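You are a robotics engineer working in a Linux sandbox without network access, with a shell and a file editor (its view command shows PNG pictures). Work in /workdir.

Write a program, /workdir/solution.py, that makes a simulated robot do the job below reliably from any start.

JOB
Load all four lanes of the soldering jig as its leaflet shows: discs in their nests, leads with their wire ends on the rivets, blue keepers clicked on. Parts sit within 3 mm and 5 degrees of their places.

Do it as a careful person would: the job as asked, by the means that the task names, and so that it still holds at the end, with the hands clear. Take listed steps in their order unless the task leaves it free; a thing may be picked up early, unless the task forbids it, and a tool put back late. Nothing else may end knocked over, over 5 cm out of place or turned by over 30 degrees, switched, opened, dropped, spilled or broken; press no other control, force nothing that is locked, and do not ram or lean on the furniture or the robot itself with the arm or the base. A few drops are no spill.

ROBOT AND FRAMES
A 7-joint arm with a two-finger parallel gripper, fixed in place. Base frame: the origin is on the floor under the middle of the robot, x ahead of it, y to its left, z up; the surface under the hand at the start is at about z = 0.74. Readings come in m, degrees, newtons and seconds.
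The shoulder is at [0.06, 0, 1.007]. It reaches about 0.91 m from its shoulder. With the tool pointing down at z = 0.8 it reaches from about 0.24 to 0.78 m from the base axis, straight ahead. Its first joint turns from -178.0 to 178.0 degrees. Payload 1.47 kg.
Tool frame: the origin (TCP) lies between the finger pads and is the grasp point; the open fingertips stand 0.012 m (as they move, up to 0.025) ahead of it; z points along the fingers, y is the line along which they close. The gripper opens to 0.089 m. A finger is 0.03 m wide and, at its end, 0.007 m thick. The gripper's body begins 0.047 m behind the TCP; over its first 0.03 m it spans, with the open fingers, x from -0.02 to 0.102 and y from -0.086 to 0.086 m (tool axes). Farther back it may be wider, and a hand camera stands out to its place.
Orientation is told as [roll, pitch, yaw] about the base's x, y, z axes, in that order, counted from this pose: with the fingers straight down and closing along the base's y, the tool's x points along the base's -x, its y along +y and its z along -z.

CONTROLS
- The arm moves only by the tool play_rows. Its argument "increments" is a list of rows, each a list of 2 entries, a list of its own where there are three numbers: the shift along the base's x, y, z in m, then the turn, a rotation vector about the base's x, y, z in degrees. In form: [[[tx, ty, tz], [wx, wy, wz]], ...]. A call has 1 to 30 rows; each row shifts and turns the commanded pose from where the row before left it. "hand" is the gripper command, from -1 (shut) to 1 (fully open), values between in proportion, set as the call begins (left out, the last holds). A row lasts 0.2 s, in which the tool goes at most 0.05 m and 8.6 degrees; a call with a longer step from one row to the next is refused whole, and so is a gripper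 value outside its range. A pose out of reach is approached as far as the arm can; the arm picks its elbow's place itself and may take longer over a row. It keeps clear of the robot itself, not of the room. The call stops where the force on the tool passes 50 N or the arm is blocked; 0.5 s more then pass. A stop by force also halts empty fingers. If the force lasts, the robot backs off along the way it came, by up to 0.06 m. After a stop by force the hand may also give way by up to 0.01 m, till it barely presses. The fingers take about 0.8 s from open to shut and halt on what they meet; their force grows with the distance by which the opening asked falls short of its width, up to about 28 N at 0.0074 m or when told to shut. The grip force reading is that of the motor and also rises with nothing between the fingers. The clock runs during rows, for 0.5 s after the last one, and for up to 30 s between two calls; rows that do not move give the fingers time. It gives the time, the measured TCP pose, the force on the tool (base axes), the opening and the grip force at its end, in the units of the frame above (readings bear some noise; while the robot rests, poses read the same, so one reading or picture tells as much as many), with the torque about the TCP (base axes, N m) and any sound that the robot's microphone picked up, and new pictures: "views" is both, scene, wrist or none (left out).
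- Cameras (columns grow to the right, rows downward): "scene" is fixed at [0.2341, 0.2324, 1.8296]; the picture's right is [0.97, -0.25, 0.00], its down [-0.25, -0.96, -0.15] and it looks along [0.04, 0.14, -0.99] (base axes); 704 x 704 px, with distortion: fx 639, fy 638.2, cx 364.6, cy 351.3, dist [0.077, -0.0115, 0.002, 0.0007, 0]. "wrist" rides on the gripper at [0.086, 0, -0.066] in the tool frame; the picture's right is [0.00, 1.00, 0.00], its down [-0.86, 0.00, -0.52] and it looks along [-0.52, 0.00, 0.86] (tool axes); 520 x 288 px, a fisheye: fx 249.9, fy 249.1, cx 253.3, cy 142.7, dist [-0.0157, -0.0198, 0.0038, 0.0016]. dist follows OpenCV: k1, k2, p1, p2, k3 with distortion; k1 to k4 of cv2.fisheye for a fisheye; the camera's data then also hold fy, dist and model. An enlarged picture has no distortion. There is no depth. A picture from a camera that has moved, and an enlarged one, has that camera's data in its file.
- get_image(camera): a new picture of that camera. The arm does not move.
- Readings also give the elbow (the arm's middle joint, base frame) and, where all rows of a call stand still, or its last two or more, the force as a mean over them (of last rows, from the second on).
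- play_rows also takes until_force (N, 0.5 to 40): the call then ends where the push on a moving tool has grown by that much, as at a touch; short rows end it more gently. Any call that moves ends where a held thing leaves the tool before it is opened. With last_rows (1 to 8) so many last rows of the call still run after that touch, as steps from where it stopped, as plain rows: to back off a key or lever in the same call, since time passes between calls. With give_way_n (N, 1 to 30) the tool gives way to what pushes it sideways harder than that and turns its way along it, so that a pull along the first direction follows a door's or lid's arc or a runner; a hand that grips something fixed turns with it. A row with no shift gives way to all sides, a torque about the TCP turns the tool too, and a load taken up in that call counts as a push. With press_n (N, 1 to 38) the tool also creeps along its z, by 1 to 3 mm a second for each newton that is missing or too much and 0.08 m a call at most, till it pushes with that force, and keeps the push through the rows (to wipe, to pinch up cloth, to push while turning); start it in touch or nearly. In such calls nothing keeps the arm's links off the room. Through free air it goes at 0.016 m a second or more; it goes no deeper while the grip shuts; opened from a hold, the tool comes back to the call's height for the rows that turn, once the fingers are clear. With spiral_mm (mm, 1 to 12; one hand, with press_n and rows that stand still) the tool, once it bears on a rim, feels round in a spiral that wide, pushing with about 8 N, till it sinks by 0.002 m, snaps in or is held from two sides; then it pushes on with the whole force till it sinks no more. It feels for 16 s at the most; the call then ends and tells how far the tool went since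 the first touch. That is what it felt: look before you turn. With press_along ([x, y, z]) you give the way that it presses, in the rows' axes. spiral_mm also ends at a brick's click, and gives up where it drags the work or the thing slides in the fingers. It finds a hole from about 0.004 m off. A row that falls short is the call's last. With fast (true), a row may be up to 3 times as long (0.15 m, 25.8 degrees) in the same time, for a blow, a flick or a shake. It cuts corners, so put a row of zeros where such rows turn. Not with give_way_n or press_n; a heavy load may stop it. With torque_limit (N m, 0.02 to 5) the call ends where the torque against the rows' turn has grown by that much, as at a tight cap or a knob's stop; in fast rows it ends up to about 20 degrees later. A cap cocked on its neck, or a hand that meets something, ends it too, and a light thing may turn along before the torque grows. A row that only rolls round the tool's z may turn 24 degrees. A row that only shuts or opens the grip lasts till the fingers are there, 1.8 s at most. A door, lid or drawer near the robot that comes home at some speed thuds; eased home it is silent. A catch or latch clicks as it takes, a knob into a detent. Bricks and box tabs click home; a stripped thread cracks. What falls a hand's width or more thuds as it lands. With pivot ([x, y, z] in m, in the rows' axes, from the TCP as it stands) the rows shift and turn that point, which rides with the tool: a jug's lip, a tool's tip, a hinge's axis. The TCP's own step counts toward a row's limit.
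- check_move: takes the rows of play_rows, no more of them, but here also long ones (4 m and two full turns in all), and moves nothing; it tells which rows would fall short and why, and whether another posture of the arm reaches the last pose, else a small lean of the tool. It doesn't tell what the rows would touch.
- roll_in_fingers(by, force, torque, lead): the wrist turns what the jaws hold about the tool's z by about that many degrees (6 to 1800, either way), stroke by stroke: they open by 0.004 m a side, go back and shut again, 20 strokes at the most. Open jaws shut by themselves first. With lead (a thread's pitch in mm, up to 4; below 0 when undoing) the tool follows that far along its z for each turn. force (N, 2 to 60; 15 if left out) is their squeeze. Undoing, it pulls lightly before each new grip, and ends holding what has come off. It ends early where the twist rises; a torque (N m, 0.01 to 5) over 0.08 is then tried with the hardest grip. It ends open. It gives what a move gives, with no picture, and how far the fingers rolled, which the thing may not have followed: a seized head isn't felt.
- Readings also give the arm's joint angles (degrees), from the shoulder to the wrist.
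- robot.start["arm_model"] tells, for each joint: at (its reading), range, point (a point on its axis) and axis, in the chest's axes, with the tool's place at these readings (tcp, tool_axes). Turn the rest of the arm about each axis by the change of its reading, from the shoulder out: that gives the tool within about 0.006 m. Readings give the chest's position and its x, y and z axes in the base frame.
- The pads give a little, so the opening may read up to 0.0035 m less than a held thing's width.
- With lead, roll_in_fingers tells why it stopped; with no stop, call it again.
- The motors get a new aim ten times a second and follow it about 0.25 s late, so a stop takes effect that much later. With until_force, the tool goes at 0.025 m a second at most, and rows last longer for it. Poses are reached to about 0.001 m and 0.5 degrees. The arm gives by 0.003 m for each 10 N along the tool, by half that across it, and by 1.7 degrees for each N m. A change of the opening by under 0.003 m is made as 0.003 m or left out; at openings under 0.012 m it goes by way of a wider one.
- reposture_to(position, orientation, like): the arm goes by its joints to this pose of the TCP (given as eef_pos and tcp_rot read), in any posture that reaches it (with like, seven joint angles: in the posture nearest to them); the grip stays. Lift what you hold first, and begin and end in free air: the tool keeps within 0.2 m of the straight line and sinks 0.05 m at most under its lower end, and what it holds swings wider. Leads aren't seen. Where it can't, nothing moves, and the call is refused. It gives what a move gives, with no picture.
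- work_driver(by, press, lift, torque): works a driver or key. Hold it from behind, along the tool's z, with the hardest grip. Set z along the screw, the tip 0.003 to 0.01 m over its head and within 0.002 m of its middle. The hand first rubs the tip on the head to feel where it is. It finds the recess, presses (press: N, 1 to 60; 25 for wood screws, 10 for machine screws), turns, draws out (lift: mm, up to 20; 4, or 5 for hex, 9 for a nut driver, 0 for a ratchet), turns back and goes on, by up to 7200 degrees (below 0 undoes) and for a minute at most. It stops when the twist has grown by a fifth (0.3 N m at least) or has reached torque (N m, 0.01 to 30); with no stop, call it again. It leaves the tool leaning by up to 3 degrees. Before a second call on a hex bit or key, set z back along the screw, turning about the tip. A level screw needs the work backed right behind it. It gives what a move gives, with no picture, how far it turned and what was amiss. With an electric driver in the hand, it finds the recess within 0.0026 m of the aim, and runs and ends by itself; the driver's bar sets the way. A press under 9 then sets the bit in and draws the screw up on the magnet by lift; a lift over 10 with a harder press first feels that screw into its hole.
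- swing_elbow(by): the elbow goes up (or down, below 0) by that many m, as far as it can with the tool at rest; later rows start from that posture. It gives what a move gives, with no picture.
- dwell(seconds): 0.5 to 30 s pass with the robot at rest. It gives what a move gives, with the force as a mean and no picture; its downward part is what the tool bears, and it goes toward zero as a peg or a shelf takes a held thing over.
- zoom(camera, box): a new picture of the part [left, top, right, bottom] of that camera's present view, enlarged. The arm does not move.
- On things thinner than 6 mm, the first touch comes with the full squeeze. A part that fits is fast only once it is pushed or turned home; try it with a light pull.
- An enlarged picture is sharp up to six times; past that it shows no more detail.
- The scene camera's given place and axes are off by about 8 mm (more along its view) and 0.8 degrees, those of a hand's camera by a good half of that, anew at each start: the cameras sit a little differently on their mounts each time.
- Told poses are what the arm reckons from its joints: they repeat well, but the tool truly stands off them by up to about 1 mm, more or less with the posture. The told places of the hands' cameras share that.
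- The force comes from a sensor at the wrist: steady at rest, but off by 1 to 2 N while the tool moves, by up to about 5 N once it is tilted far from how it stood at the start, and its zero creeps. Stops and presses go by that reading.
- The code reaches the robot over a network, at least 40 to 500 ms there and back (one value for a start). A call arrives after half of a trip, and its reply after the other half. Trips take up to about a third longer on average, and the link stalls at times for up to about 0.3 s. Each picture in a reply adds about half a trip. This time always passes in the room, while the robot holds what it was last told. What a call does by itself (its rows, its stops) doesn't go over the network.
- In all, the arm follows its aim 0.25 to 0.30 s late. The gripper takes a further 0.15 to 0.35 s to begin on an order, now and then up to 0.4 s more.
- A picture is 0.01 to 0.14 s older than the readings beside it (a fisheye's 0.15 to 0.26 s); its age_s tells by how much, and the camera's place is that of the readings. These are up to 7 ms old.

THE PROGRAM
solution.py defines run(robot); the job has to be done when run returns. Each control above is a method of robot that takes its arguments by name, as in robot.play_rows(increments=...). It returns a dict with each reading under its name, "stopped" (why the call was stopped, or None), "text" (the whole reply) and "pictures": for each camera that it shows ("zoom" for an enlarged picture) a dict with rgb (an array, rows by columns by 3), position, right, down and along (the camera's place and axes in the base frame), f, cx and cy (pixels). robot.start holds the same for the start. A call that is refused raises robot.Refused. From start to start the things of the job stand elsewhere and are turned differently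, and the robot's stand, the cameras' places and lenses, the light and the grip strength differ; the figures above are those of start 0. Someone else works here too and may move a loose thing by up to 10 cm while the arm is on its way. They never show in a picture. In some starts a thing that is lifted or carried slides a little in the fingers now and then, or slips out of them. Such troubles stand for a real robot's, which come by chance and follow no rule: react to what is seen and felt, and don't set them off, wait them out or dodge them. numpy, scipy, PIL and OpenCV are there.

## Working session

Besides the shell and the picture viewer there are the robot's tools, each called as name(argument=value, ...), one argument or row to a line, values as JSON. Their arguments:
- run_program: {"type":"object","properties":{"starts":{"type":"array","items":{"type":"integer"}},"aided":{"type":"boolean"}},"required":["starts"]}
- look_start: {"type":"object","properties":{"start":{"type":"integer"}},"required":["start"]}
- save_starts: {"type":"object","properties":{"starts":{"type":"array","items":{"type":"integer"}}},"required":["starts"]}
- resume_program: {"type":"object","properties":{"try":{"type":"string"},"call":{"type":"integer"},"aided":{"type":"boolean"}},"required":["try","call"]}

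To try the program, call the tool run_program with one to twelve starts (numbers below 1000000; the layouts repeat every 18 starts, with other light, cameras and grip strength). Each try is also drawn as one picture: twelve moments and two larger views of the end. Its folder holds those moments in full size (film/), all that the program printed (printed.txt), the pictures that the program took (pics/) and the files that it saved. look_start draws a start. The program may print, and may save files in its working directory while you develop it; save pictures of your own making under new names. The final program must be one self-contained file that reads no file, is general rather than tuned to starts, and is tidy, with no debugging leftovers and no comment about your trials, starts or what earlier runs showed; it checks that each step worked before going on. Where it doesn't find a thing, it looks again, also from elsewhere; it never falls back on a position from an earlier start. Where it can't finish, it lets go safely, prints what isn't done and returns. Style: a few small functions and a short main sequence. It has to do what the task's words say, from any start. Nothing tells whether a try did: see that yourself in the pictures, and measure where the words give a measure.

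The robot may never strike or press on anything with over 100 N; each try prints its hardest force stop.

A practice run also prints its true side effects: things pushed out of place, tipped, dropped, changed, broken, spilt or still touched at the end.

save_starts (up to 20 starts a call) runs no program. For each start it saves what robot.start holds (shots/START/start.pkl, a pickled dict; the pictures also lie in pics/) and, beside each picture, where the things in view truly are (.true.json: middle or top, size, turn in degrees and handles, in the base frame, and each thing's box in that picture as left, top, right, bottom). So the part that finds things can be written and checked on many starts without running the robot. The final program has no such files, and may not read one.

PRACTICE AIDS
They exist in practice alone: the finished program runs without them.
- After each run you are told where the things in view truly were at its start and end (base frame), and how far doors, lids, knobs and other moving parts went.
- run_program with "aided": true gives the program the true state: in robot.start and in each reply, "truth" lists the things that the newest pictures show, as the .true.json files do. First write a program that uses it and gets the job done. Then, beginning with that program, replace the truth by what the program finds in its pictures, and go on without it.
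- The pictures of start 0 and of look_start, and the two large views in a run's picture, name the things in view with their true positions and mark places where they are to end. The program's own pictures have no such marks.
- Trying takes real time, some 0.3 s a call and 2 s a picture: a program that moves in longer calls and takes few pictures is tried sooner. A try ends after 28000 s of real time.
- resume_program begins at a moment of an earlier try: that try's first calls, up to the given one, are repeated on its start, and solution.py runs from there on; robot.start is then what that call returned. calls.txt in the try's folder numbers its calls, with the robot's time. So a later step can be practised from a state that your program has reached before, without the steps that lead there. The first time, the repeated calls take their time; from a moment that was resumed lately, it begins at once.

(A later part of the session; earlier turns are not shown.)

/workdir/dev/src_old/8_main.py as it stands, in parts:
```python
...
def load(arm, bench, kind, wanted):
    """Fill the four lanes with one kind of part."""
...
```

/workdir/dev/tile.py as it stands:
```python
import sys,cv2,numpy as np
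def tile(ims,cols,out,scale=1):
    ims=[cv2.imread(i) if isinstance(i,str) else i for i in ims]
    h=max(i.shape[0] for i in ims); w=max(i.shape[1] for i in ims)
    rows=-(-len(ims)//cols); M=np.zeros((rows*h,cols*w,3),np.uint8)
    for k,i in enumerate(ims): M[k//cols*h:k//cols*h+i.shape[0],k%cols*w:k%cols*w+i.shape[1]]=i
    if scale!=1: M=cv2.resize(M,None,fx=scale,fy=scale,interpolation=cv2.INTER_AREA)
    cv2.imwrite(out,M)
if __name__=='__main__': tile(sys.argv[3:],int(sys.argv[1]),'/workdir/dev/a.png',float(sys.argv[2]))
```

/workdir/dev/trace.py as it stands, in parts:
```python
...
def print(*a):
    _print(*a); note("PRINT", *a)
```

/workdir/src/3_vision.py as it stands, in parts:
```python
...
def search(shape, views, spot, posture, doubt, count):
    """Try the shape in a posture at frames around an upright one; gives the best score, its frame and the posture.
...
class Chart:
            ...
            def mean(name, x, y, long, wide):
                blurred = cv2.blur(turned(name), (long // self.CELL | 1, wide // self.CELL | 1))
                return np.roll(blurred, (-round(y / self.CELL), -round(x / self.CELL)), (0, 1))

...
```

```bash
cd /workdir; cat src/5_*.py src/6_*.py
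```

```text
# ---------------------------------------------------------------- the kinds of part

FIT_FOR_LANES = 2.1  # dearer grasps serve only to move a part aside
TIPPING = 28  # let go at this tilt, a part falls upright


@dataclass(eq=False)
class Grasp:
    pose: np.ndarray  # of the tool, in the part's frame
    width: float
    cost: float


@dataclass(eq=False)
class Kind:
    name: str
    shape: Shape
    template: tuple  # the arguments with which the chart finds it
    heart: tuple  # the point that the template marks
    doubt: tuple  # how far its pose may be off the template's
    focus: tuple  # the point to look at from close by
    slide: tuple  # how far it may have slid in the fingers
    steady: tuple  # how far it may seem to be off in the fingers if it has not slid
    postures: list  # the ways it may lie, about its heart
    seats: list  # its poses in a lane
    tolerance: float  # how far off its seat it may seem to be
    grasps: list


@dataclass(eq=False)
class Part:
    kind: Kind
    pose: np.ndarray
    lane: float = None  # set once it is known to sit there
    tries: Counter = field(default_factory=Counter)  # by grasp

    @property
    def points(self):
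        return place(self.pose, self.kind.shape.cloud)


def grasps(pinch, width, depths, leans=(0,), rolls=(0,), offset=0, cost=0, sides=(0, 180)):
    """Grasps that close along the pinch's y axis and lean towards its x axis, with the camera on either side.

    The fingertips reach past the pinch by one of the depths; the first of each choice is the best.
    """
    return [Grasp(pinch @ turn("y", -lean) @ turn("x", roll) @ DOWN @ shift(-offset, 0, depth - fingertip(width))
                  @ turn("z", side), width,
                  cost + abs(lean - leans[0]) / 20 + abs(roll) / 5 + side / 150 + (depths[0] - depth) / 4)
            for depth, lean, roll, side in product(depths, leans, rolls, sides)]


def disc_kind():
    leans = [27 + lean for lean in spread_out(180, 13)]
    holds = [grasp for offset, cost in ((-3, 0), (9, 2.2))
             for grasp in grasps(shift(18.4, 0, 19.3), 28, [4.5], leans, spread_out(22, 11), offset, cost)]
    return Kind("disc", disc_shape(), template=(disc_score, 45, 8), heart=(0, 0, 4), doubt=(2, 2, 7, 2.5, 2.5, 8),
                focus=(6, 0, 8), slide=(2, 4, 1, 1.5, 0.7, 1.5), steady=(0, 0, 1, 1, 1, 1), postures=[turn("z", yaw) for yaw in range(0, 360, 20)],
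                seats=[shift(85, 0, 22)], tolerance=2.2, grasps=holds)


def lead_kind():
    holds = []
    for x, width in [(x, 9.2) for x in (80, 65, 95, 50, 110, 125, 35, 140, 160, 25, 195)] + [(-24, 23.5)]:
        cost = abs(x - 78) / 40
        holds += grasps(shift(x), width, [4.5, 3], [0], spread_out(28, 14), cost=cost)
        for end in (0, 180):
            holds += grasps(shift(x) @ turn("z", end), width, [3.5, 2], [15, 28], spread_out(14, 14), -11, cost + 1.5)
    return Kind("lead", lead_shape(), template=(lead_score, 2, 7, 200), heart=(105, 0, 0), doubt=(0, 4, 0.8, 7, 2, 12),
                focus=(40, 0, 0), slide=(0, 2, 0.4, 0, 0.5, 0.7), steady=(0, 0, 1, 0, 1, 0), postures=[np.eye(4)],
                seats=[shift(-185, 0, 30)], tolerance=2.5, grasps=holds)


def keeper_kind():
    lying = turn("y", 90)
    holds = grasps(shift(z=15) @ lying @ turn("z", 180), 15.8, [5.3, 4], offset=-10.5)
    for end in (0, 180):
        holds += grasps(shift(z=16) @ turn("z", end), 15.8, [4.5], [0, 15, 28], offset=7, sides=[0])
    for z, end, width in ((4.5, 0, 35.8), (4.5, 180, 35.8), (10.4, 90, 20.8), (10.4, 270, 20.8)):
        holds += grasps(shift(2, 0, z) @ lying @ turn("z", end), width, [2.5, 0], [0, 20, 35], offset=-6, cost=2.2)
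    postures = [turn("z", yaw) @ inv(lying) for yaw in range(0, 360, 20)] + [turn("z", yaw) for yaw in range(0, 180, 20)]
    return Kind("keeper", keeper_shape(), template=(keeper_score, 360, 6), heart=(0, 0, 8), doubt=(2, 2, 7, 2.5, 2.5, 8),
                focus=(0, 0, 8), slide=(1, 3, 1, 1.5, 0.7, 1.5), steady=(0, 0, 1, 1, 1, 1), postures=postures,
                seats=[shift(z=35), shift(z=35) @ turn("z", 180)], tolerance=3.5, grasps=holds)


KINDS = DISC, LEAD, KEEPER = disc_kind(), lead_kind(), keeper_kind()


def lowered(kind, pose, height):
    """The pose raised or lowered until the part touches this height."""
    return shift(z=height - place(pose, kind.shape.corners)[:, 2].min()) @ pose


def squared(kind, pose):
    """The pose turned about the part's heart, so that its most nearly vertical axis is vertical."""
    axis = abs(pose[2, :3]).argmax()
    heart = shift(*place(pose, kind.heart))
    return heart @ screw(upright_turn(pose[:3, axis] * np.sign(pose[2, axis]))) @ inv(heart) @ pose


def redness(views, pose):
    """How red the views are along the red wire of a lead at this pose."""
    points = place(pose, np.vstack([np.linspace(a, b, 8) for wire in RED_WIRE for a, b in zip(wire, wire[1:])]))
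    reds = [sample(view.colour, view.project(points)[None])[0, view.shows(points), 1] for view in views]
    return np.concatenate([[0], *reds]).mean()


def locate(kind, views, spot, table, *expected):
    """The pose of a part whose heart is near an upright frame; None if the views show no such part there."""
    postures = [posture @ shift(*np.negative(kind.heart)) for posture in kind.postures]
    poses = [refine(kind.shape, views, pose, kind.doubt) for pose in expected]
    poses.append(fit(kind.shape, views, spot, kind.doubt, postures))
    pose = max(poses, key=lambda candidate: likeness(kind.shape, views, candidate))
    flat = lowered(kind, pose if kind is LEAD else squared(kind, pose), table)
    if flat[2, 3] > pose[2, 3] if kind is LEAD else abs(place(flat - pose, kind.shape.corners)).max() < 5:
        pose = refine(kind.shape, views, flat, (0, 0, 3, 2, 2, 0), (1.5, 1, 0.7))
    if kind is LEAD:
        pose = max(pose, pose @ turn("x", 180), key=lambda either: redness(views, either) + 0.02 * either[2, 2])
    return pose if likeness(kind.shape, views, pose) > 0.33 else None


# ---------------------------------------------------------------- what is on the table

TABLE_HEIGHT = 740
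CLUTTER_HEIGHT = 60
# The points of the jig's frame over which the table is surveyed; the later ones serve when something is missing.
STATIONS = ((-10, 170, 0), (-80, -90, 0), (50, -60, 0), (-130, 130, 0), (-140, -190, 0), (20, 290, 0))


class Bench:
    """The jig, the other fixtures by their shapes, the parts, and the lie of the ground between them."""

    def __init__(self, jig, foot):
        self.jig, self.parts = jig, []
        self.fixtures = {JIG: jig, COLUMN: foot @ shift(z=jig[2, 3])}
        self.ground = np.zeros((Chart.SIZE * Chart.CELL,) * 2, np.float32)

    def things(self, but=None):
        return [(part.kind.shape, part.pose) for part in self.parts if part is not but]

    def terrain(self, margin=4, but=None):
        return Terrain(self.jig, self.ground, [*self.fixtures.items(), *self.things(but)], margin)

    def relief(self, things, margin):
        return Terrain(self.jig, 0 * self.ground, things, margin)

    def loose(self, kind=None):
        return [part for part in self.parts if part.lane is None and kind in (None, part.kind)]

    def empty_lanes(self, kind):
        return [lane for lane in LANES if not any(part.kind is kind and part.lane == lane for part in self.parts)]

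    def next_kind(self):
        return next((kind for kind in KINDS if self.empty_lanes(kind)), None)

    def lacks(self, kind):
        return len(self.loose(kind)) < len(self.empty_lanes(kind))


class Terrain:
    """The heights of the ground and of (shape, pose) pairs on it, widened by a margin, in cells of one millimetre."""

    def __init__(self, jig, ground, things, margin):
        self.jig, self.table, self.heights = jig, jig[2, 3], ground.copy()
        for shape, pose in things:
            points = place(pose, shape.cloud)
            np.maximum.at(self.heights, self.cells(points), np.float32(points[:, 2] - self.table))
        self.heights = cv2.erode(cv2.dilate(self.heights, np.ones((2 * margin + 5,) * 2)), np.ones((5, 5)))

    def cells(self, points):
        cells = np.round(place(inv(self.jig), points)[:, 1::-1]).astype(int) + len(self.heights) // 2
        return tuple(np.clip(cells, 0, len(self.heights) - 1).T)

    def under(self, points):
        return self.heights[self.cells(points)]

    def gap(self, points):
        return (points[:, 2] - self.table - self.under(points)).min()


def station(arm, jig, point):
    """A reachable pose from which the camera overlooks the table around a point of the jig's frame."""
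    for lean, distance in ((28, 520), (22, 500), (38, 520), (14, 470), (50, 520)):
        pose = arm.facing(place(jig, point), frame(jig[:3, :3], 0) @ turn("y", -lean) @ DOWN, distance, -9)
        if arm.chain.solve(pose) is not None:
            return pose
    raise Trouble("the arm cannot overlook the table")


def panorama(arm):
    return [arm.zoom(left, 0, 200) for left in (63, 243)]


def find_jig(arm):
    """Look for the jig from above, first where the scene camera points; gives its rough pose and a view of it."""
    scene = camera_pose(arm.robot.start["pictures"]["scene"])
    azimuth, radius = arm.chain.polar(scene @ shift(z=(TABLE_HEIGHT - scene[2, 3]) / scene[2, 2]))[:2]
    arm.go([shift(z=max(TABLE_HEIGHT + 340 - arm.aim[2, 3], 0)) @ arm.aim])
    for swing, radius in [(0, max(radius, 400)), *product(spread_out(120, 30), (420, 580))]:
        guess = arm.chain.unpolar([np.clip(azimuth + swing, -160, 160), radius, TABLE_HEIGHT, 0, 0, 0]) @ DOWN
        arm.reposture(station(arm, guess, (0, 0, 0)))
        arm.grip(FULL_OPENING)
        views = panorama(arm)
        for spot in Chart(views, guess @ shift(z=PLATE_TOP)).find(jig_score, 3):
            jig = fit(JIG, views, spot @ shift(z=-PLATE_TOP), (0.5, 0.5, 1, 3, 3, 9))
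            if likeness(JIG, views, jig) > 0.3:
                return jig, views[0]
    raise Trouble("the jig was not found")


def reconcile(told_mount, jig, sightings):
    """The camera's mount and the level jig that best agree with (tool pose, jig pose seen by the camera) pairs."""
    marks = box((-200, 80), (-80, 80), (20,))

    def poses(values):
        return told_mount @ screw(values[:3], values[3:6]), level(jig) @ screw((0, 0, values[6]), values[7:])

    def misses(values):
        mount, pose = poses(values)
        return np.r_[np.ravel([place(tool @ mount @ seen - pose, marks) for tool, seen in sightings]),
                     values[:3] / 0.6, values[3:6] / 10]

    return poses(least_squares(misses, np.zeros(10), loss="soft_l1").x)


def calibrate(arm, jig, view):
    """Work out how the camera truly sits on the hand by seeing the jig from several sides; gives the bench."""
    sightings = [(view.tool, inv(view.camera) @ jig)]
    outward = bearing((jig - arm.chain.foot)[:3, 3])
    for twist, lean in ((75, 25), (0, 0), (-75, 25), (-40, 0), (40, 25), (90, 0), (-90, 0)):
        pose = arm.facing(place(jig, (-70, 0, 0)), turn("z", outward + twist) @ turn("y", -lean) @ DOWN, 290, -8)
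        terrain = Bench(level(jig), arm.chain.foot).terrain()
        if arm.route(pose, terrain):
            arm.travel(pose, terrain)
            view = arm.zoom(109, 0, 288)
            seen = fit(JIG, [view], level(jig), (0.5, 0.5, 0.6, 5, 5, 6))
            if likeness(JIG, [view], seen) > 0.25:
                sightings.append((view.tool, inv(view.camera) @ seen))
                arm.mount, jig = reconcile(arm.told_mount, jig, sightings)
        if len(sightings) == 4:
            return Bench(jig, arm.chain.foot)
    raise Trouble("the jig could not be measured")


def take_stock(bench, views):
    """Add to the bench what the views of the table show; the newest ones come first."""
    origin = bench.jig @ shift(z=PLATE_TOP)
    for spot in Chart(views, origin).find(leaflet_score, 3):
        bench.fixtures[LEAFLET] = spot @ shift(z=-PLATE_TOP)
    chart = Chart(views, origin, [(LEAFLET, bench.fixtures[LEAFLET])] if LEAFLET in bench.fixtures else [])
    chart.erase(JIG, bench.jig, ("other", "brown"))
    for spot in chart.find(rest_score, 3):
        bench.fixtures[REST] = fit(REST, views[:4], spot @ shift(z=-PLATE_TOP), (0, 0, 1, 3, 3, 0))
        chart.erase(REST, bench.fixtures[REST], ("other",))
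    for part in bench.parts:
        chart.erase(part.kind.shape, part.pose)
    for kind in (LEAD, KEEPER, DISC):
        for spot in chart.find(*kind.template) if bench.lacks(kind) else ():
            if bench.lacks(kind) and (pose := locate(kind, views[:4], spot, bench.jig[2, 3])) is not None:
                bench.parts.append(Part(kind, pose))
                chart.erase(kind.shape, pose)
    clutter = cv2.morphologyEx(chart.layers["other"], cv2.MORPH_OPEN, np.ones((9, 9)))
    brink = 1 - cv2.erode(np.float32(chart.top), np.ones((25, 25)))
    bench.ground = np.kron(np.where(clutter, CLUTTER_HEIGHT, -brink / 2), np.ones((Chart.CELL,) * 2, np.float32))


def overlook(arm, bench, point):
    """Views of the table from one of the stations, set right by the jig that they show."""
    arm.travel(station(arm, bench.jig, point), bench.terrain())
    views = panorama(arm)
    seen = refine(JIG, views, bench.jig, (0.15, 0.15, 0.3, 2, 2, 1))
    for view in views:
        view.camera = bench.jig @ inv(seen) @ view.camera
    return views


def survey(arm, bench):
    """Find the loose parts afresh, from more places while something is missing, and see that the rest are in place."""
    arm.grip(FULL_OPENING)
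    views = overlook(arm, bench, STATIONS[0])
    views = overlook(arm, bench, STATIONS[1]) + views
    known = bench.loose()
    bench.parts = [part for part in bench.parts
                   if part.lane is not None or likeness(part.kind.shape, views, part.pose) > 0.42]
    for part in bench.parts:
        bare = any(part.lane in bench.empty_lanes(kind) for kind in KINDS[:KINDS.index(part.kind)])
        if bare or likeness(part.kind.shape, views, part.pose) < 0.15:
            part.lane = None
    take_stock(bench, views)
    for point in STATIONS[2:]:
        if LEAFLET not in bench.fixtures or any(bench.lacks(kind) for kind in (LEAD, bench.next_kind() or LEAD)):
            views = overlook(arm, bench, point) + views
            take_stock(bench, views)
    for part, before in product(bench.loose(), known):
        if part.kind is before.kind and apart(part.pose, before.pose)[0] < 15:
            part.tries = before.tries
    if LEAFLET not in bench.fixtures:
        raise Trouble("the leaflet was not found")
```

```bash
cd /workdir; cat src/7_*.py src/8_*.py
```

```text
# ---------------------------------------------------------------- choosing the next move

# How far the fingers open beyond a part's width, and how far they keep from other things: roomy, or else tight.
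FITS = ((14, 4), (8, 1), (4, 0))


@dataclass
class Move:
    """A part to be taken to a lane, or else to a better place, where it will then settle."""
    part: Part
    grasp: Grasp
    opening: float
    goal: np.ndarray
    settled: np.ndarray
    lane: float = None


@lru_cache(maxsize=None)
def hand_cloud(width, opening):
    return np.vstack([HAND.cloud, fingers(round(width)).cloud, fingers(round(opening)).cloud])


class Planner:
    """Finds moves for one part, with a given play of the fingers and margin to other things."""

    def __init__(self, arm, bench, part, play, margin):
        self.chain, self.bench, self.part, self.play = arm.chain, bench, part, play
        self.terrain = bench.terrain(margin, but=part)
        self.others = [(other.kind.shape, other.pose) for other in bench.loose() if other is not part]

    def allows(self, pose, grasp):
        """Whether the hand can come down on the part at this pose, and shut and open there."""
        tool = pose @ grasp.pose
        return (tool[2, 2] < -0.4 and abs(self.chain.polar(tool)[3]) < 35
                and self.terrain.gap(place(tool, hand_cloud(grasp.width, grasp.width + self.play))) > 0.3
                and all(self.chain.solve(shift(z=rise) @ tool) is not None for rise in (0, 70)))

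    def covered(self):
        """Whether a loose part lies on the part."""
        points = self.part.points
        return (self.bench.relief(self.others, 1).under(points) > points[:, 2] - self.terrain.table + 9).any()

    def grasps(self, dearest=np.inf):
        part = self.part
        ranked = sorted(part.kind.grasps, key=lambda grasp: grasp.cost + part.tries[grasp] / 2
                        + abs(self.chain.polar(part.pose @ grasp.pose)[5]) / 1000)
        return (grasp for grasp in ranked if grasp.cost < dearest and self.allows(part.pose, grasp))

    def to_lane(self):
        part, jig = self.part, self.bench.jig
        lanes = sorted(self.bench.empty_lanes(part.kind), key=lambda y: -abs(y - (inv(jig) @ part.pose)[1, 3]))
        seats = [(lane, jig @ shift(y=lane) @ seat) for lane, seat in product(lanes, part.kind.seats)]
        taken = self.bench.relief(self.others, 6)
        seats = [(lane, seat) for lane, seat in seats if not taken.under(place(seat, part.kind.shape.cloud)).any()]
        for grasp in self.grasps(FIT_FOR_LANES) if seats else ():
            for lane, seat in sorted(seats, key=lambda item: abs(self.chain.polar(item[1] @ grasp.pose)[5]) > 90):
                if self.allows(seat, grasp):
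                    return Move(part, grasp, grasp.width + self.play, seat, seat, lane)

    def free_places(self, axes):
        """Poses with these axes, seen from the arm's foot, in which the part touches the bare table; the best first."""
        kind = self.part.kind
        poses = self.spots @ lowered(kind, axes @ shift(*np.negative(kind.heart)), 0)
        points = place(poses, kind.shape.cloud[::len(kind.shape.cloud) // 150])
        return poses[~self.floor.under(points.reshape(-1, 3)).reshape(len(poses), -1).any(1)]

    @cached_property
    def floor(self):
        return self.bench.terrain(14, but=self.part)

    @cached_property
    def spots(self):
        spots = np.array([self.chain.foot @ turn("z", azimuth) @ shift(radius, 0, self.floor.table)
                          for azimuth, radius in product(range(-165, 166, 3), range(400, 680, 25))])
        points = spots[:, :3, 3]
        costs = (norm(points - self.part.pose[:3, 3], axis=1) / 2 + RANDOM.uniform(0, 30, len(spots))
                 + abs(norm(points[:, :2] - self.chain.foot[:2, 3], axis=1) - 540))
        return np.array([spots[k] for k in costs.argsort() if not self.floor.under(points[[k]])])

    def aside(self, grasps):
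        """A move to a free place where the part is easy to take again, upright if that can be managed."""
        part = self.part
        resting = frame(squared(part.kind, part.pose)[:3, :3], 0)
        slant = inv(screw(upright_turn(resting[:3, 2])) @ resting) @ resting
        slants = [(slant, slant)]
        if tilt(slant[:3, 2]) > 45:
            slants.insert(0, (between(np.eye(4), slant, TIPPING / tilt(slant[:3, 2])), np.eye(4)))
        handy = [grasp for grasp in part.kind.grasps if grasp.cost < 0.7]
        for (released, settled), grasp in product(slants, grasps):
            def awkwardness(heading):
                *_, sideways, inward, twist = self.chain.polar(self.spots[0] @ heading @ released @ grasp.pose)
                return abs(sideways) + max(inward, 0) + abs(twist) / 20

            for heading in sorted((turn("z", angle) for angle in range(0, 360, 20)), key=awkwardness)[:12]:
                for goal in self.free_places(heading @ released)[:25]:
                    after = lowered(part.kind, goal @ inv(released) @ settled, self.floor.table)
                    if self.allows(goal, grasp) and any(self.allows(after, again) for again in handy):
                        return Move(part, grasp, grasp.width + self.play, goal, after)


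def plan(arm, bench, kind, parts):
    """The next move towards filling the lanes with this kind: straight there, or else by way of a better place."""
    def planners(chosen):
        for sizes, part in product(FITS, sorted(chosen, key=lambda part: part.tries.total())):
            planner = Planner(arm, bench, part, *sizes)
            if not planner.covered():
                yield planner

    own = [part for part in parts if part.kind is kind]
    for planner in planners(own):
        if move := planner.to_lane():
            return move
    seats = bench.relief([(kind.shape, bench.jig @ shift(y=y) @ kind.seats[0]) for y in bench.empty_lanes(kind)], 20)
    fellows = bench.relief([(kind.shape, part.pose) for part in bench.loose(kind)], 30)
    for chosen in ([part for part in parts if seats.under(part.points).any()], own,
                   [part for part in parts if part not in own and fellows.under(part.points).any()]):
        for planner in planners(chosen):
            if move := planner.aside(list(islice(planner.grasps(), 6))):
                return move
    raise Trouble(f"no {kind.name} can be taken to a lane")


# ---------------------------------------------------------------- handling the parts

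def jig_as_seen(bench, views):
    return refine(JIG, views, bench.jig, (0.1, 0.1, 0.2, 1, 1, 0.4), (2, 1.5, 1, 0.7))


def surroundings(shape, poses, margin):
    return np.vstack([place(pose, shape.corners) + side for pose in poses for side in box(*[(-margin, margin)] * 3)])


def examine(arm, bench, part, tool):
    """Measure a part closely from two places, with the hand turned about as it is to hold it; gives the views."""
    target, terrain, views = place(part.pose, part.kind.focus), bench.terrain(), []
    overhead = turn("z", bearing(target - arm.chain.foot[:3, 3])) @ turn("y", -31) @ DOWN
    for axes, distance, side in product((frame(tool[:3, :3], 0), overhead), (175, 240), (0, 65, -65)):
        pose = arm.facing(target, axes, distance, -5) @ shift(y=side)
        if len(views) < 2 and arm.route(pose, terrain):
            arm.travel(pose, terrain)
            views.append(arm.look(surroundings(part.kind.shape, [part.pose], 12)))
            views[-1].covers += bench.things(but=part)
    spot = level(part.pose, part.kind.heart)
    pose = locate(part.kind, views, spot, bench.jig[2, 3], part.pose) if len(views) == 2 else None
    if pose is None:
        raise Trouble(f"the {part.kind.name} is not where it was")
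    part.pose = pose
    for view in views:
        view.covers.append((part.kind.shape, pose))
    return views


def pick(arm, bench, move):
    part, tool = move.part, move.part.pose @ move.grasp.pose
    arm.grip(move.opening)
    arm.travel(shift(z=22) @ tool, bench.terrain(1, but=part))
    if not arm.follow([tool], step=5, until_force=4) and arm.pose[2, 3] > tool[2, 3] + 1.5:
        raise Trouble(f"the fingers met something on their way to the {part.kind.name}")
    arm.grip(0)
    if abs(arm.opening - move.grasp.width) > 2:
        arm.grip(move.opening)
        raise Trouble(f"the fingers did not shut squarely on the {part.kind.name}")
    arm.load, arm.hold = part, inv(arm.pose) @ part.pose
    arm.hold[1, 3] -= (arm.hold @ move.grasp.pose)[1, 3]
    arm.go([shift(z=20) @ arm.aim], step=10)


def measure_hold(arm, bench, goal):
    """See how the part sits in the fingers; gives the view."""
    kind = arm.load.kind
    view = arm.look(surroundings(kind.shape, [arm.pose @ arm.hold, goal], 10))
    guess = view.tool @ arm.hold
    spot = level(guess, kind.focus)
    steady = refine(kind.shape, [view], guess, kind.steady)
    slid = fit(kind.shape, [view], spot, kind.slide, [inv(spot) @ guess])
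    pose = slid if likeness(kind.shape, [view], slid) > likeness(kind.shape, [view], steady) + 0.1 else steady
    note("  steady", _pp(steady, guess), "%.2f" % likeness(kind.shape, [view], steady), "slid", _pp(slid, guess), "%.2f" % likeness(kind.shape, [view], slid))
    if likeness(kind.shape, [view], pose) < 0.25:
        raise Trouble(f"the {kind.name} has turned in the fingers")
    arm.hold = inv(view.tool) @ pose
    view.covers += [(kind.shape, pose), *bench.things(but=arm.load)]
    return view


def lower(arm, tool):
    """Bring the held part down until it touches; tells whether it got as deep as it should."""
    arm.go([shift(z=17) @ tool] * 2, step=5)
    arm.follow([shift(z=-2) @ tool], step=4, until_force=3)
    return arm.pose[2, 3] < tool[2, 3] + 4.5


def insert(arm, goal):
    """Feel the held part into its seat: a keeper round about its pins, the others to and fro along the lane."""
    kind = arm.load.kind
    for nudge in [0] if kind is KEEPER else spread_out(5, 1.2):
        tool = goal @ shift(nudge) @ inv(arm.hold)
        if lower(arm, tool):
            return
    if kind is KEEPER:
        arm.wait(5, press_n=12, spiral_mm=4)
    if arm.pose[2, 3] > tool[2, 3] + 4.5:
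        raise Trouble(f"the {kind.name} did not go into its place")


def put(arm, bench, move):
    part, goal = move.part, move.goal
    terrain = bench.terrain(1, but=part)
    arm.travel(shift(z=20) @ goal @ inv(arm.hold), terrain, gently=True)
    view = measure_hold(arm, bench, goal)
    tool = goal @ inv(arm.hold)
    if terrain.gap(place(tool, hand_cloud(move.grasp.width, move.opening))) < -1 or arm.chain.solve(tool) is None:
        raise Trouble(f"the {part.kind.name} has slid too far in the fingers")
    arm.heard = ""
    if move.lane is None:
        lower(arm, tool)
    else:
        insert(arm, jig_as_seen(bench, [view]) @ inv(bench.jig) @ goal)
    arm.load, part.pose = None, move.settled
    arm.grip(move.opening)
    arm.follow([shift(z=25) @ arm.aim], step=12)


def click_on(arm, bench, seat):
    """Press on a keeper's knob with the shut fingers."""
    terrain, top = bench.terrain(1), seat @ shift(z=KNOB_TOP + fingertip(0))
    arm.grip(0)
    tools = sorted((top @ turn("z", end) @ DOWN for end in (0, 180)), key=lambda pose: abs(arm.chain.polar(pose)[5]))
    tool = next((pose for pose in tools if arm.route(shift(z=10) @ pose, terrain)), tools[0])
    arm.travel(shift(z=10) @ tool, terrain)
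    arm.follow([shift(z=-3) @ tool], step=4, until_force=4)
    note("  touch %.1f" % (arm.pose - tool)[2, 3], arm.reading["ft_force"])
    arm.wait(8, press_n=32)
    note("  press %.1f" % (arm.pose - tool)[2, 3], arm.reading["ft_force"], arm.heard)
    arm.follow([shift(z=25) @ tool], step=12)
    if not arm.heard.endswith(("snap", "click")):
        raise Trouble("the keeper did not click")


def secure(arm, bench, part, views):
    """Tells whether a part that was just examined sits in a lane; if so, a keeper is clicked on, and the lane noted."""
    kind, jig = part.kind, jig_as_seen(bench, views)
    middle = shift(*kind.shape.middle)
    for lane, seat in product(bench.empty_lanes(kind), kind.seats):
        seat = shift(y=lane) @ seat
        off, askew = apart(part.pose @ middle, jig @ seat @ middle)
        if off < 20 and askew < 90: note(" seat", _pp(part.pose @ middle, jig @ seat @ middle))
        if off < kind.tolerance and askew < 4:
            if kind is KEEPER:
                click_on(arm, bench, jig @ seat)
            part.pose, part.lane = bench.jig @ seat, lane
            return True
    return False


def advance(arm, bench, kind):
    """Make one move towards filling the lanes with this kind of part."""
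    move = plan(arm, bench, kind, bench.loose())
    part = move.part
    views = examine(arm, bench, part, part.pose @ move.grasp.pose)
    if part.kind is kind and secure(arm, bench, part, views):
        return
    move = plan(arm, bench, kind, [part])
    part.tries[move.grasp] += 1
    pick(arm, bench, move)
    put(arm, bench, move)
    if move.lane is not None and not secure(arm, bench, part, examine(arm, bench, part, move.goal @ move.grasp.pose)):
        raise Trouble(f"the {kind.name} does not sit in its place")


def let_go(arm, bench):
    """Set down what the fingers still hold, on the bare table if that can be reached, and rise."""
    part = arm.load
    if part:
        grasp, part.pose = Grasp(inv(arm.hold), arm.opening, 0), arm.pose @ arm.hold
        with suppress(Trouble):
            if move := Planner(arm, bench, part, *FITS[0]).aside([grasp]):
                arm.travel(shift(z=25) @ move.goal @ grasp.pose, bench.terrain(1, but=part), gently=True)
        with suppress(Trouble):
            arm.follow([shift(z=-80) @ arm.aim], step=5, until_force=3)
            arm.load = None
            arm.grip(arm.opening + 14)
    with suppress(Trouble):
        arm.follow([shift(z=40) @ arm.aim], step=15)


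def load_lanes(arm, bench):
    """Load kind after kind, looking over the table after each kind and after each trouble, until all is in place."""
    setbacks = 0
    for _ in range(40):
        try:
            survey(arm, bench)
            if not (kind := bench.next_kind()):
                return
            for _ in range(12):
                if bench.empty_lanes(kind):
                    advance(arm, bench, kind)
                    setbacks = 0
        except Trouble as trouble:
            print(f"Setback: {trouble}.")
            let_go(arm, bench)
            if (setbacks := setbacks + 1) == 7:
                return


def run(robot):
    arm = Arm(robot)
    try:
        bench = calibrate(arm, *find_jig(arm))
    except Trouble as trouble:
        return print(f"Nothing is loaded: {trouble}.")
    load_lanes(arm, bench)
    missing = [f"{len(bench.empty_lanes(kind))} {kind.name}(s)" for kind in KINDS if bench.empty_lanes(kind)]
    print(f"Not loaded: {', '.join(missing)}." if missing else "All four lanes are loaded.")
```

```bash
cd /workdir; cat dev/lib.py dev/trace.py dev/hook.py dev/save_bench.py dev/build.sh dev/sub.py dev/reloc.py dev/ctx.sh dev/log.sh
```

```text
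import glob,pickle,json,sys,time,re
sys.path.insert(0,'/workdir/dev')
from tile import tile
exec(''.join(open(f).read() for f in sorted(glob.glob('/workdir/src/[1-9]_*.py'))))
np.set_printoptions(precision=2,suppress=True,linewidth=170)
def draw(view,rgb,things,count=900):
    im=(255*(rgb[:,:,::-1]/255.)**.8).astype('uint8').copy()
    for shape,pose,col in things:
        P,_,_=view.outline(shape,pose,count)
        for u in view.project(P): im[int(round(u[1])),int(round(u[0]))]=col
    return im
import os
def load_run(folder):
    folder=folder if folder.startswith('/') else '/workdir/runs/'+folder
    L=pickle.load(open(folder+'/calls.pkl','rb')); files=iter(sorted(glob.glob(folder+'/pics/*_zoom.png')))
    L[0][2]['pictures']['wrist']['rgb']=np.zeros((288,520,3),'uint8')
    for n,k,v in L:
        if n=='zoom': v['pictures']['zoom']['file']=next(files)
    return L
def picture(v):
    p=dict(v['pictures']['zoom']); p['rgb']=cv2.imread(p['file'])[:,:,::-1].copy(); return p
class Replay:
    Refused=ValueError
    def __init__(s,folder): s.L=load_run(folder); s.start=s.L[0][2]; s.i=0
    def __getattr__(s,n):
        def f(**k):
            s.i+=1; m,_,v=s.L[s.i]; assert m==n,(s.i,m,n)
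            return {**v,'pictures':{'zoom':picture(v)}} if n=='zoom' else v
        return f
def views_of(L,mount=None):
    """call number -> view, with .rgb"""
    class R: start=L[0][2]
    a=Arm(R); out={}; w=89
    for i,(n,k,v) in enumerate(L):
        w=1000*v.get('width',w/1000)
        if n=='zoom':
            p=picture(v); out[i]=View(p,camera_pose(p)@inv(a.told_mount),a.told_mount if mount is None else mount,w); out[i].rgb=p['rgb']
    return a,out
def truth(n): return json.load(open(f'/workdir/shots/{n}/pics/000_scene.true.json'))['things']
def bench_of(n):
    d=pickle.load(open(f'/workdir/dev/bench{n}.pkl','rb'))
    class R: start=d['start']
    a=Arm(R); a.mount=d['mount']; b=Bench(d['jig'],a.chain.foot); b.ground=d['ground']; b.fixtures[LEAFLET]=d['leaflet']
    if d['rest'] is not None: b.fixtures[REST]=d['rest']
    b.parts=[Part({k.name:k for k in (DISC,LEAD,KEEPER)}[k],p) for k,p in d['parts']]
    for p in b.parts:
        flat=lowered(p.kind,p.pose if p.kind is LEAD else squared(p.kind,p.pose),b.jig[2,3])
        if p.kind is not LEAD or flat[2,3]>p.pose[2,3]: p.pose=flat
    return a,b
def hmap(b):
    h=b.terrain(1).heights; im=cv2.applyColorMap(np.uint8(np.clip(h*3+30,0,255)*(h>=0)),cv2.COLORMAP_TURBO); return np.rot90(im[::-1][60:1060,200:900][::-1],1)[:,::-1].copy()
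def pic(run,call):
    return f'/workdir/runs/{run}/pics/%03d_zoom.png'%call
KN={k.name:k for k in KINDS}
_runs={}
def loc_case(run,entry):
    """views of a recorded locate call"""
    if run not in _runs: _runs[run]=load_run(run)
    L=_runs[run]; views=[]
    class R: start=L[0][2]
    a=Arm(R)
    for call,camera,covers in entry['views']:
        p=picture(L[call][2]); w=next(1000*L[i][2]['width'] for i in range(call,-1,-1) if 'width' in L[i][2])
        v=View(p,camera_pose(p)@inv(a.told_mount),a.told_mount,w); v.camera=camera; v.rgb=p['rgb']; v.covers+=[(KN[n].shape,q) for n,q in covers]; views.append(v)
    return views
def locs(run): return pickle.load(open(f'/workdir/runs/{run}/locs.pkl','rb'))
def show_loc(run,call,extra=()):
    e=[e for e in locs(run) if e['call']==call][-1]; V=loc_case(run,e); k=KN[e['kind']]
    T=[(k.shape,p,(0,255,255)) for p in e['exp']]+([(k.shape,e['pose'],(0,255,0))] if e['pose'] is not None else [])
    print(run,call,k.name,'exp',[round(likeness(k.shape,V,p),2) for p in e['exp']],'found',None if e['pose'] is None else round(likeness(k.shape,V,e['pose']),2))
    return [draw(v,v.rgb,T,500) for v in V]
def raw(run,call):
    if run not in _runs: _runs[run]=load_run(run)
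    L=_runs[run]
    while L[call][0]!='zoom': call-=1
    return cv2.imread(L[call][2]['pictures']['zoom']['file'])
def bench_at(run,call):
    d=pickle.load(open(f'/workdir/runs/{run}/bench_%03d.pkl'%call,'rb'))
    class R: start=d['start']
    a=Arm(R); a.mount=d['mount']; b=Bench(d['jig'],a.chain.foot); b.ground=d['ground']
    if d['leaflet'] is not None: b.fixtures[LEAFLET]=d['leaflet']
    if d['rest'] is not None: b.fixtures[REST]=d['rest']
    b.parts=[Part(KN[k],p) for k,p in d['parts']]
    return a,b
def survey_views(run,call,mount,jig,n=4):
    """the n station views up to this call, newest pair first"""
    if run not in _runs: _runs[run]=load_run(run)
    L=_runs[run]
    class R: start=L[0][2]
    a=Arm(R); idx=[i for i in range(call+1) if L[i][0]=='zoom'][-n:]; out=[]
    for pair in (idx[k:k+2] for k in range(0,n,2)):
        V=[]
        for i in pair:
            p=picture(L[i][2]); v=View(p,camera_pose(p)@inv(a.told_mount),mount,89); v.rgb=p['rgb']; V.append(v)
        seen=refine(JIG,V,jig,(0.15,0.15,0.3,2,2,1))
        for v in V: v.camera=jig@inv(seen)@v.camera
        out=V+out
    return out


# ---- development tracing
def _pp(pose, ref=None):
    if ref is not None: pose = inv(ref) @ pose
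    return "%s %s" % (pose[:3, 3].round(1), turn_vector(pose).round(1))
def _wrap(name, before=None, after=None):
    f = globals()[name]
    def g(*a, **k):
        s = before(*a, **k) if before else None
        r = f(*a, **k)
        if after: after(s, r, *a, **k)
        return r
    globals()[name] = g
def _desc(s, m, arm, b, kind, parts):
    t = m.part.pose @ m.grasp.pose; g = m.goal @ m.grasp.pose
    if len(parts) == 1: note("MOVE %s c%.1f o%d lane %s pick %s put %s from %s to %s" % (m.part.kind.name, m.grasp.cost, m.opening - m.grasp.width, m.lane, arm.chain.polar(t).round().astype(int)[[1, 3, 4, 5]], arm.chain.polar(g).round().astype(int)[[1, 3, 4, 5]], (inv(b.jig) @ m.part.pose)[:3, 3].astype(int), (inv(b.jig) @ m.settled)[:2, 3].astype(int)))
_wrap("plan", None, _desc)
LOCS = []
def _loc(s, r, kind, views, spot, table, *exp):
    names = {k.shape: k.name for k in KINDS}
    LOCS.append(dict(call=len(LOG) - 1, kind=kind.name, spot=spot, table=table, exp=exp, pose=r, views=[(v.call, v.camera, [(names[c], p) for c, p in v.covers[1:]]) for v in views]))
    _pickle.dump(LOCS, open("locs.pkl", "wb"))
    if exp: note(" examine #%d" % (len(LOG) - 1), kind.name, *(["none"] if r is None else [_pp(r, exp[0]), "like %.2f" % likeness(kind.shape, views, r)]))
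_wrap("locate", None, _loc)
_zoom = Arm.zoom
def _z(self, *a):
    v = _zoom(self, *a); v.call = len(LOG) - 1; return v
Arm.zoom = _z
_wrap("take_stock", lambda b, v: note(" stock", ["%s%.2f" % (p.kind.name[0], likeness(p.kind.shape, v[:4], p.pose)) for p in b.parts]), lambda s, r, b, v: note(" stock", ["%s%.2f" % (p.kind.name[0], likeness(p.kind.shape, v[:4], p.pose)) for p in b.loose()]))
_wrap("pick", None, lambda s, r, arm, b, m: note(" picked w %.1f" % arm.opening, _pp(arm.hold @ m.grasp.pose)))
_wrap("measure_hold", lambda arm, b, g: arm.hold, lambda s, v, arm, b, g: note(" hold #%d" % (len(LOG) - 1), _pp(arm.hold, s), "w %.1f" % arm.opening))
_wrap("jig_as_seen", None, lambda s, r, b, v: note(" jig", _pp(r, b.jig)))
_wrap("survey", None, lambda s, r, arm, b: (note("SURVEY #%d" % (len(LOG) - 1), "".join(p.kind.name[0].upper() if p.lane else p.kind.name[0] for p in b.parts)), save_bench(arm, b, "bench_%03d.pkl" % len(LOG))))
_print = print
def print(*a):
    _print(*a); note("PRINT", *a)


# ---- development recorder
import pickle as _pickle, time as _time, traceback as _tb
_run = run
LOG = []
def note(*a):
    open("log.txt", "a").write("%6.1f " % _T[0] + " ".join(str(x) for x in a) + "\n")
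_T = [0.0]
class _Rec:
    def __init__(s, r): s.r, s.start, s.Refused = r, r.start, r.Refused; LOG.append(("start", {}, s.slim(r.start)))
    def slim(s, v): return {**v, "pictures": {k: {**p, "rgb": None} for k, p in v.get("pictures", {}).items()}}
    def __getattr__(s, n):
        def f(**k):
            v = getattr(s.r, n)(**k); LOG.append((n, k, s.slim(v))); _T[0] = v.get("time_s", _T[0])
            if v.get("stopped") or v.get("heard"): note("  call", len(LOG) - 1, n, {a: b for a, b in k.items() if a != "increments"}, str(v.get("stopped"))[:40], v.get("eef_pos"), v.get("ft_force"), v.get("heard"))
            return v
        return f
def run(robot):
    np.set_printoptions(precision=1, suppress=True, linewidth=200)
    t = _time.process_time()
    try: _run(_Rec(robot))
    except Exception: print(_tb.format_exc()[-900:])
    finally:
        _pickle.dump(LOG, open("calls.pkl", "wb")); print("sim %.0f cpu %.0f calls %d pics %d" % (_T[0], _time.process_time() - t, len(LOG), sum(c[0] == "zoom" for c in LOG)))


def save_bench(arm, bench, name="bench.pkl"):
    import pickle
    start = {**arm.robot.start, "pictures": {"wrist": arm.robot.start["pictures"]["wrist"]}}
    pickle.dump(dict(start=start, mount=arm.mount, jig=bench.jig, ground=bench.ground, leaflet=bench.fixtures.get(LEAFLET), rest=bench.fixtures.get(REST),
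                     parts=[(p.kind.name, p.pose) for p in bench.parts]), open(name, "wb"))
#!/bin/bash
# build.sh [extra.py ...]  : development build (with recorder)
cd /workdir; cat src/[1-9]_*.py "$@" dev/hook.py > solution.py; python3 -m py_compile solution.py && wc -l solution.py
def sub(f,a,b,n=1):
    f='/workdir/'+f if '/' in f else __import__('glob').glob('/workdir/src/%s_*.py'%f)[0]
    s=open(f).read(); assert a in s,(f,a); open(f,'w').write(s.replace(a,b) if n==0 else s.replace(a,b,n))
exec(open('/workdir/dev/lib.py').read())
from multiprocessing import Pool
def one(r):
    out=[];st=[]
    for e in locs(r):
        if e['kind'] in sys.argv[2] and (e['exp'] or 'S' in sys.argv[2]):
            k=KN[e['kind']]; V=loc_case(r,e); p=locate(k,V,e['spot'],e['table'],*e['exp']); o=e['pose']
            mid=shift(*k.shape.middle)
            if p is None or o is None:
                if (p is None)!=(o is None): out.append(f"{r} {e['call']} {k.name} {'close' if e['exp'] else 'far'} old {o is not None} new {p is not None and round(float(likeness(k.shape,V,p)),2)}")
                continue
            d=apart(p@mid,o@mid); l=likeness(k.shape,V,p)
            st.append((k.name,bool(e['exp']),l,(redness(V,p)-redness(V,p@turn('x',180))) if k is LEAD else 0))
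            if d[0]>(1.5 if e['exp'] else 4) or (d[1]>8 and not(k is KEEPER and d[1]>170)): out.append(f"{r} {e['call']} {k.name} {'close' if e['exp'] else 'far'} {(inv(o)@p)[:3,3]} {d[1]:.0f} like {l:.2f} was {likeness(k.shape,V,o):.2f}")
    return out,st
R=sorted(x[5:] for x in glob.glob('runs/'+sys.argv[1]+'*'))
with Pool(4) as P: res=P.map(one,R)
for o,_ in res:
    for l in o: print(l)
S=sum((s for _,s in res),[])
for k in KN:
    for c in (True,False):
        v=np.array([s[2:] for s in S if s[:2]==(k,c)])
        if len(v): print(k,'close' if c else 'far',len(v),np.percentile(v[:,0],[0,5,50,100]),np.percentile(v[:,1],[0,5,50]))
#!/bin/bash
# ctx.sh run pattern before [exclude]
grep -Ev "${4:- jig | hold | stock }" /workdir/runs/$1/log.txt | grep -B$3 -E "$2" | sed 's/\. / /g; s/\.\]/]/g; s/-0 /0 /g; s/  */ /g; s/\[ /[/g; s/ \]/]/g; s/stopped in row/row/; s/: the force on the tool / F /; s/play_rows//; s/ None$//; s/PRINT Setback:/!!/; s/.until_force.: /uf/' | cut -c1-140
#!/bin/bash
# log.sh run from to [grep -v pattern]
awk -v a=$2 -v b=$3 '$1>=a && $1<=b' /workdir/runs/$1/log.txt | grep -Ev "${4:- jig | hold }" | sed 's/\. / /g; s/\.\]/]/g; s/-0 /0 /g; s/  */ /g; s/\[ /[/g; s/ \]/]/g; s/stopped in row/row/; s/: the force on the tool / F /; s/play_rows//; s/ None$//; s/PRINT Trying again://; s/.until_force.: /uf/' | cut -c1-135
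```

View /workdir/start0/pics/000_scene.png

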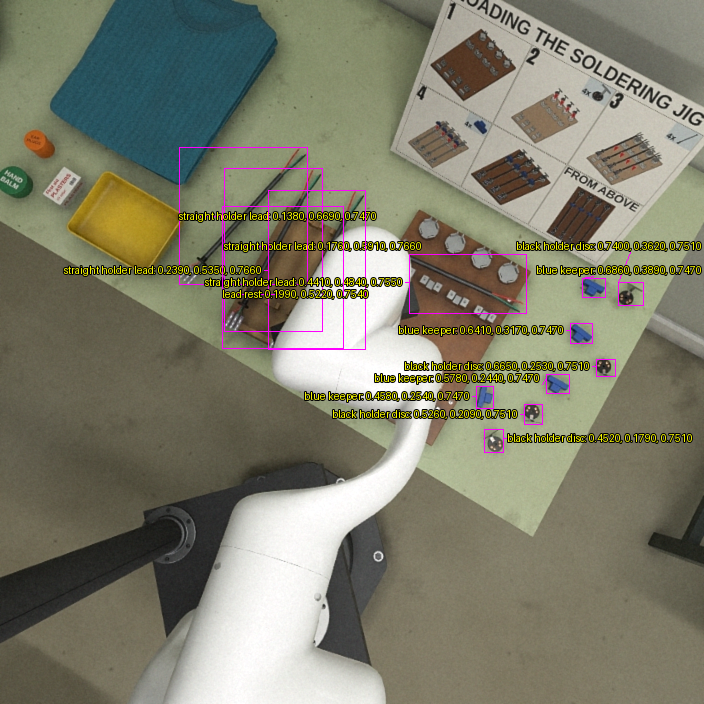

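```bash
cd /workdir; cat > dev/q1.py <<'E'
exec(open('/workdir/dev/lib.py').read())
A=[]
for r in sorted(glob.glob('runs/016*')):
    L=[c for c in pickle.load(open(r+'/calls.pkl','rb')) if 'eef_pos' in c[2]]
    for i in range(1,len(L)-3):
        n,k,v=L[i]
        if k.get('until_force') and v['stopped']:
            p0=1000*np.array(L[i-1][2]['eef_pos']); inc=1000*np.sum([x[0] for x in k['increments']],0); p1=1000*np.array(v['eef_pos'])
            j=i+1; tot=np.zeros(3)
            while j<len(L) and L[j][0]=='play_rows' and not L[j][1].get('press_n'):
                tot+=1000*np.sum([x[0] for x in L[j][1]['increments']],0)
                if tot[2]>10: break
                j+=1
            else: continue
            p2=1000*np.array(L[j][2]['eef_pos'])
            A.append(np.r_[(p1-p0-inc)[:2],(p2-tot-p0-inc)[:2],(p2-tot-p1)[:3]])
A=np.array(A); print(len(A)); print('stop-line',A[:,:2].std(0),'after-line',A[:,2:4].std(0),'after-stop',A[:,4:].std(0),A[:,6].mean())
print('slope',np.polyfit(A[:,:2].ravel(),A[:,2:4].ravel(),1))
E
python3 dev/q1.py
```

```text
107
stop-line [0.46 0.42] after-line [0.39 0.43] after-stop [0.45 0.46 1.9 ] 0.481386637759643
slope [ 0.38 -0.14]
```

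```bash
cd /workdir; python3 - <<'E'
import glob,re
rows={}
for r in sorted(glob.glob('runs/016*')+glob.glob('runs/015*')):
    kind=None
    for l in open(r+'/log.txt'):
        m=re.search(r'MOVE (\w+) .*lane (\S+)',l)
        if m: kind=m.group(1); lane=m.group(2)
        m=re.search(r'steady (\[.*?\]) (\[.*?\]) (\S+) slid (\[.*?\]) (\[.*?\]) (\S+)',l)
        if m and lane!='None': rows.setdefault(kind,[]).append((float(m.group(3)),float(m.group(6)),r[5:],l.split()[0],re.sub(' +',' ',m.group(4)+m.group(5))))
import numpy as np
for k,v in rows.items():
    a=np.array([x[:2] for x in v]); print(k,len(v),np.percentile(a[:,0],[0,5,25,50,100]),np.percentile(a[:,1]-a[:,0],[0,50,75,95,100]).round(2))
    for x in v:
        if x[1]-x[0]>0.07 or x[0]<0.35: print('   ',x)
E
```

```text
Traceback (most recent call last):
  File "<stdin>", line 5, in <module>
FileNotFoundError: [Errno 2] No such file or directory: 'runs/015_start7/log.txt'
```

```bash
cd /workdir; ls runs | tr '\n' ' '; python3 - <<'E'
import glob,re
rows={}
for r in sorted(glob.glob('runs/016*')):
    kind=None
    for l in open(r+'/log.txt'):
        m=re.search(r'MOVE (\w+) .*lane (\S+)',l)
        if m: kind=m.group(1); lane=m.group(2)
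        m=re.search(r'steady (\[.*?\]) (\[.*?\]) (\S+) slid (\[.*?\]) (\[.*?\]) (\S+)',l)
        if m and lane!='None': rows.setdefault(kind,[]).append((float(m.group(3)),float(m.group(6)),r[5:],l.split()[0],re.sub(' +',' ',m.group(4)+m.group(5))))
import numpy as np
for k,v in rows.items():
    a=np.array([x[:2] for x in v]); print(k,len(v),np.percentile(a[:,0],[0,5,25,50,100]),np.percentile(a[:,1]-a[:,0],[0,50,75,95,100]).round(2))
    for x in v:
        if x[1]-x[0]>0.07 or x[0]<0.35: print('   ',x)
E
```

```text
002_start1 003_start4 004_start4 005_start4 006_start4 008_start4 009_start4 010_start0 010_start1 010_start11 010_start13 010_start15 010_start2 010_start3 010_start5 010_start6 010_start7 010_start8 010_start9 011_start0 011_start1 011_start2 011_start3 011_start4 011_start5 011_start6 011_start9 012_start10 012_start11 012_start12 012_start13 012_start14 012_start15 012_start16 012_start17 012_start7 012_start8 013_start14 013_start7 014_start11 014_start14 014_start17 014_start7 015_start7 016_start0 016_start11 016_start14 016_start17 016_start2 016_start5 016_start7 016_start9 disc 34 [0.12   0.4115 0.6025 0.62   0.67  ] [-0.01  0.01  0.02  0.14  0.46]
    (0.34, 0.6, '016_start11', '185.5', '[-0.9 -0.4 -0.7][ 0.4 -3. -1.7]')
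    (0.12, 0.58, '016_start14', '66.4', '[ 1.1 -1. -2.2][-0.1 -5.6 0. ]')
    (0.6, 0.67, '016_start2', '119.4', '[-0.6 -0.7 -1.1][-0.5 2.2 0. ]')
lead 35 [0.28  0.327 0.375 0.43  0.63 ] [-0.12  0.03  0.06  0.12  0.14]
    (0.55, 0.67, '016_start11', '599.4', '[-1.4 -1.3 -1.2][ 0. -0. 0.4]')
    (0.45, 0.59, '016_start14', '301.9', '[-2.5 -1.2 -0.9][-0. 1.1 0.3]')
    (0.46, 0.55, '016_start14', '345.9', '[-2.4 -1. -0.7][0. 0.8 0.2]')
    (0.34, 0.39, '016_start14', '483.1', '[-0.4 -1.1 -0.1][0. 0.6 0.3]')
    (0.35, 0.47, '016_start17', '340.2', '[-3.1 -0.7 -2.4][0. 0.3 0.1]')
    (0.33, 0.36, '016_start2', '537.0', '[-3.8 -0.7 -2.7][0. 0.3 0. ]')
    (0.28, 0.35, '016_start5', '321.5', '[-4.3 0.3 -3. ][-0. -0. 0.2]')
    (0.32, 0.42, '016_start5', '427.1', '[-2.7 -0.3 -2.1][0. 0.5 0.2]')
    (0.38, 0.48, '016_start7', '444.7', '[-5.6 -0.1 -4.8][ 0. -3. -0.5]')
keeper 29 [0.65  0.654 0.69  0.72  0.75 ] [-0.07 -0.03  0.    0.03  0.03]
```

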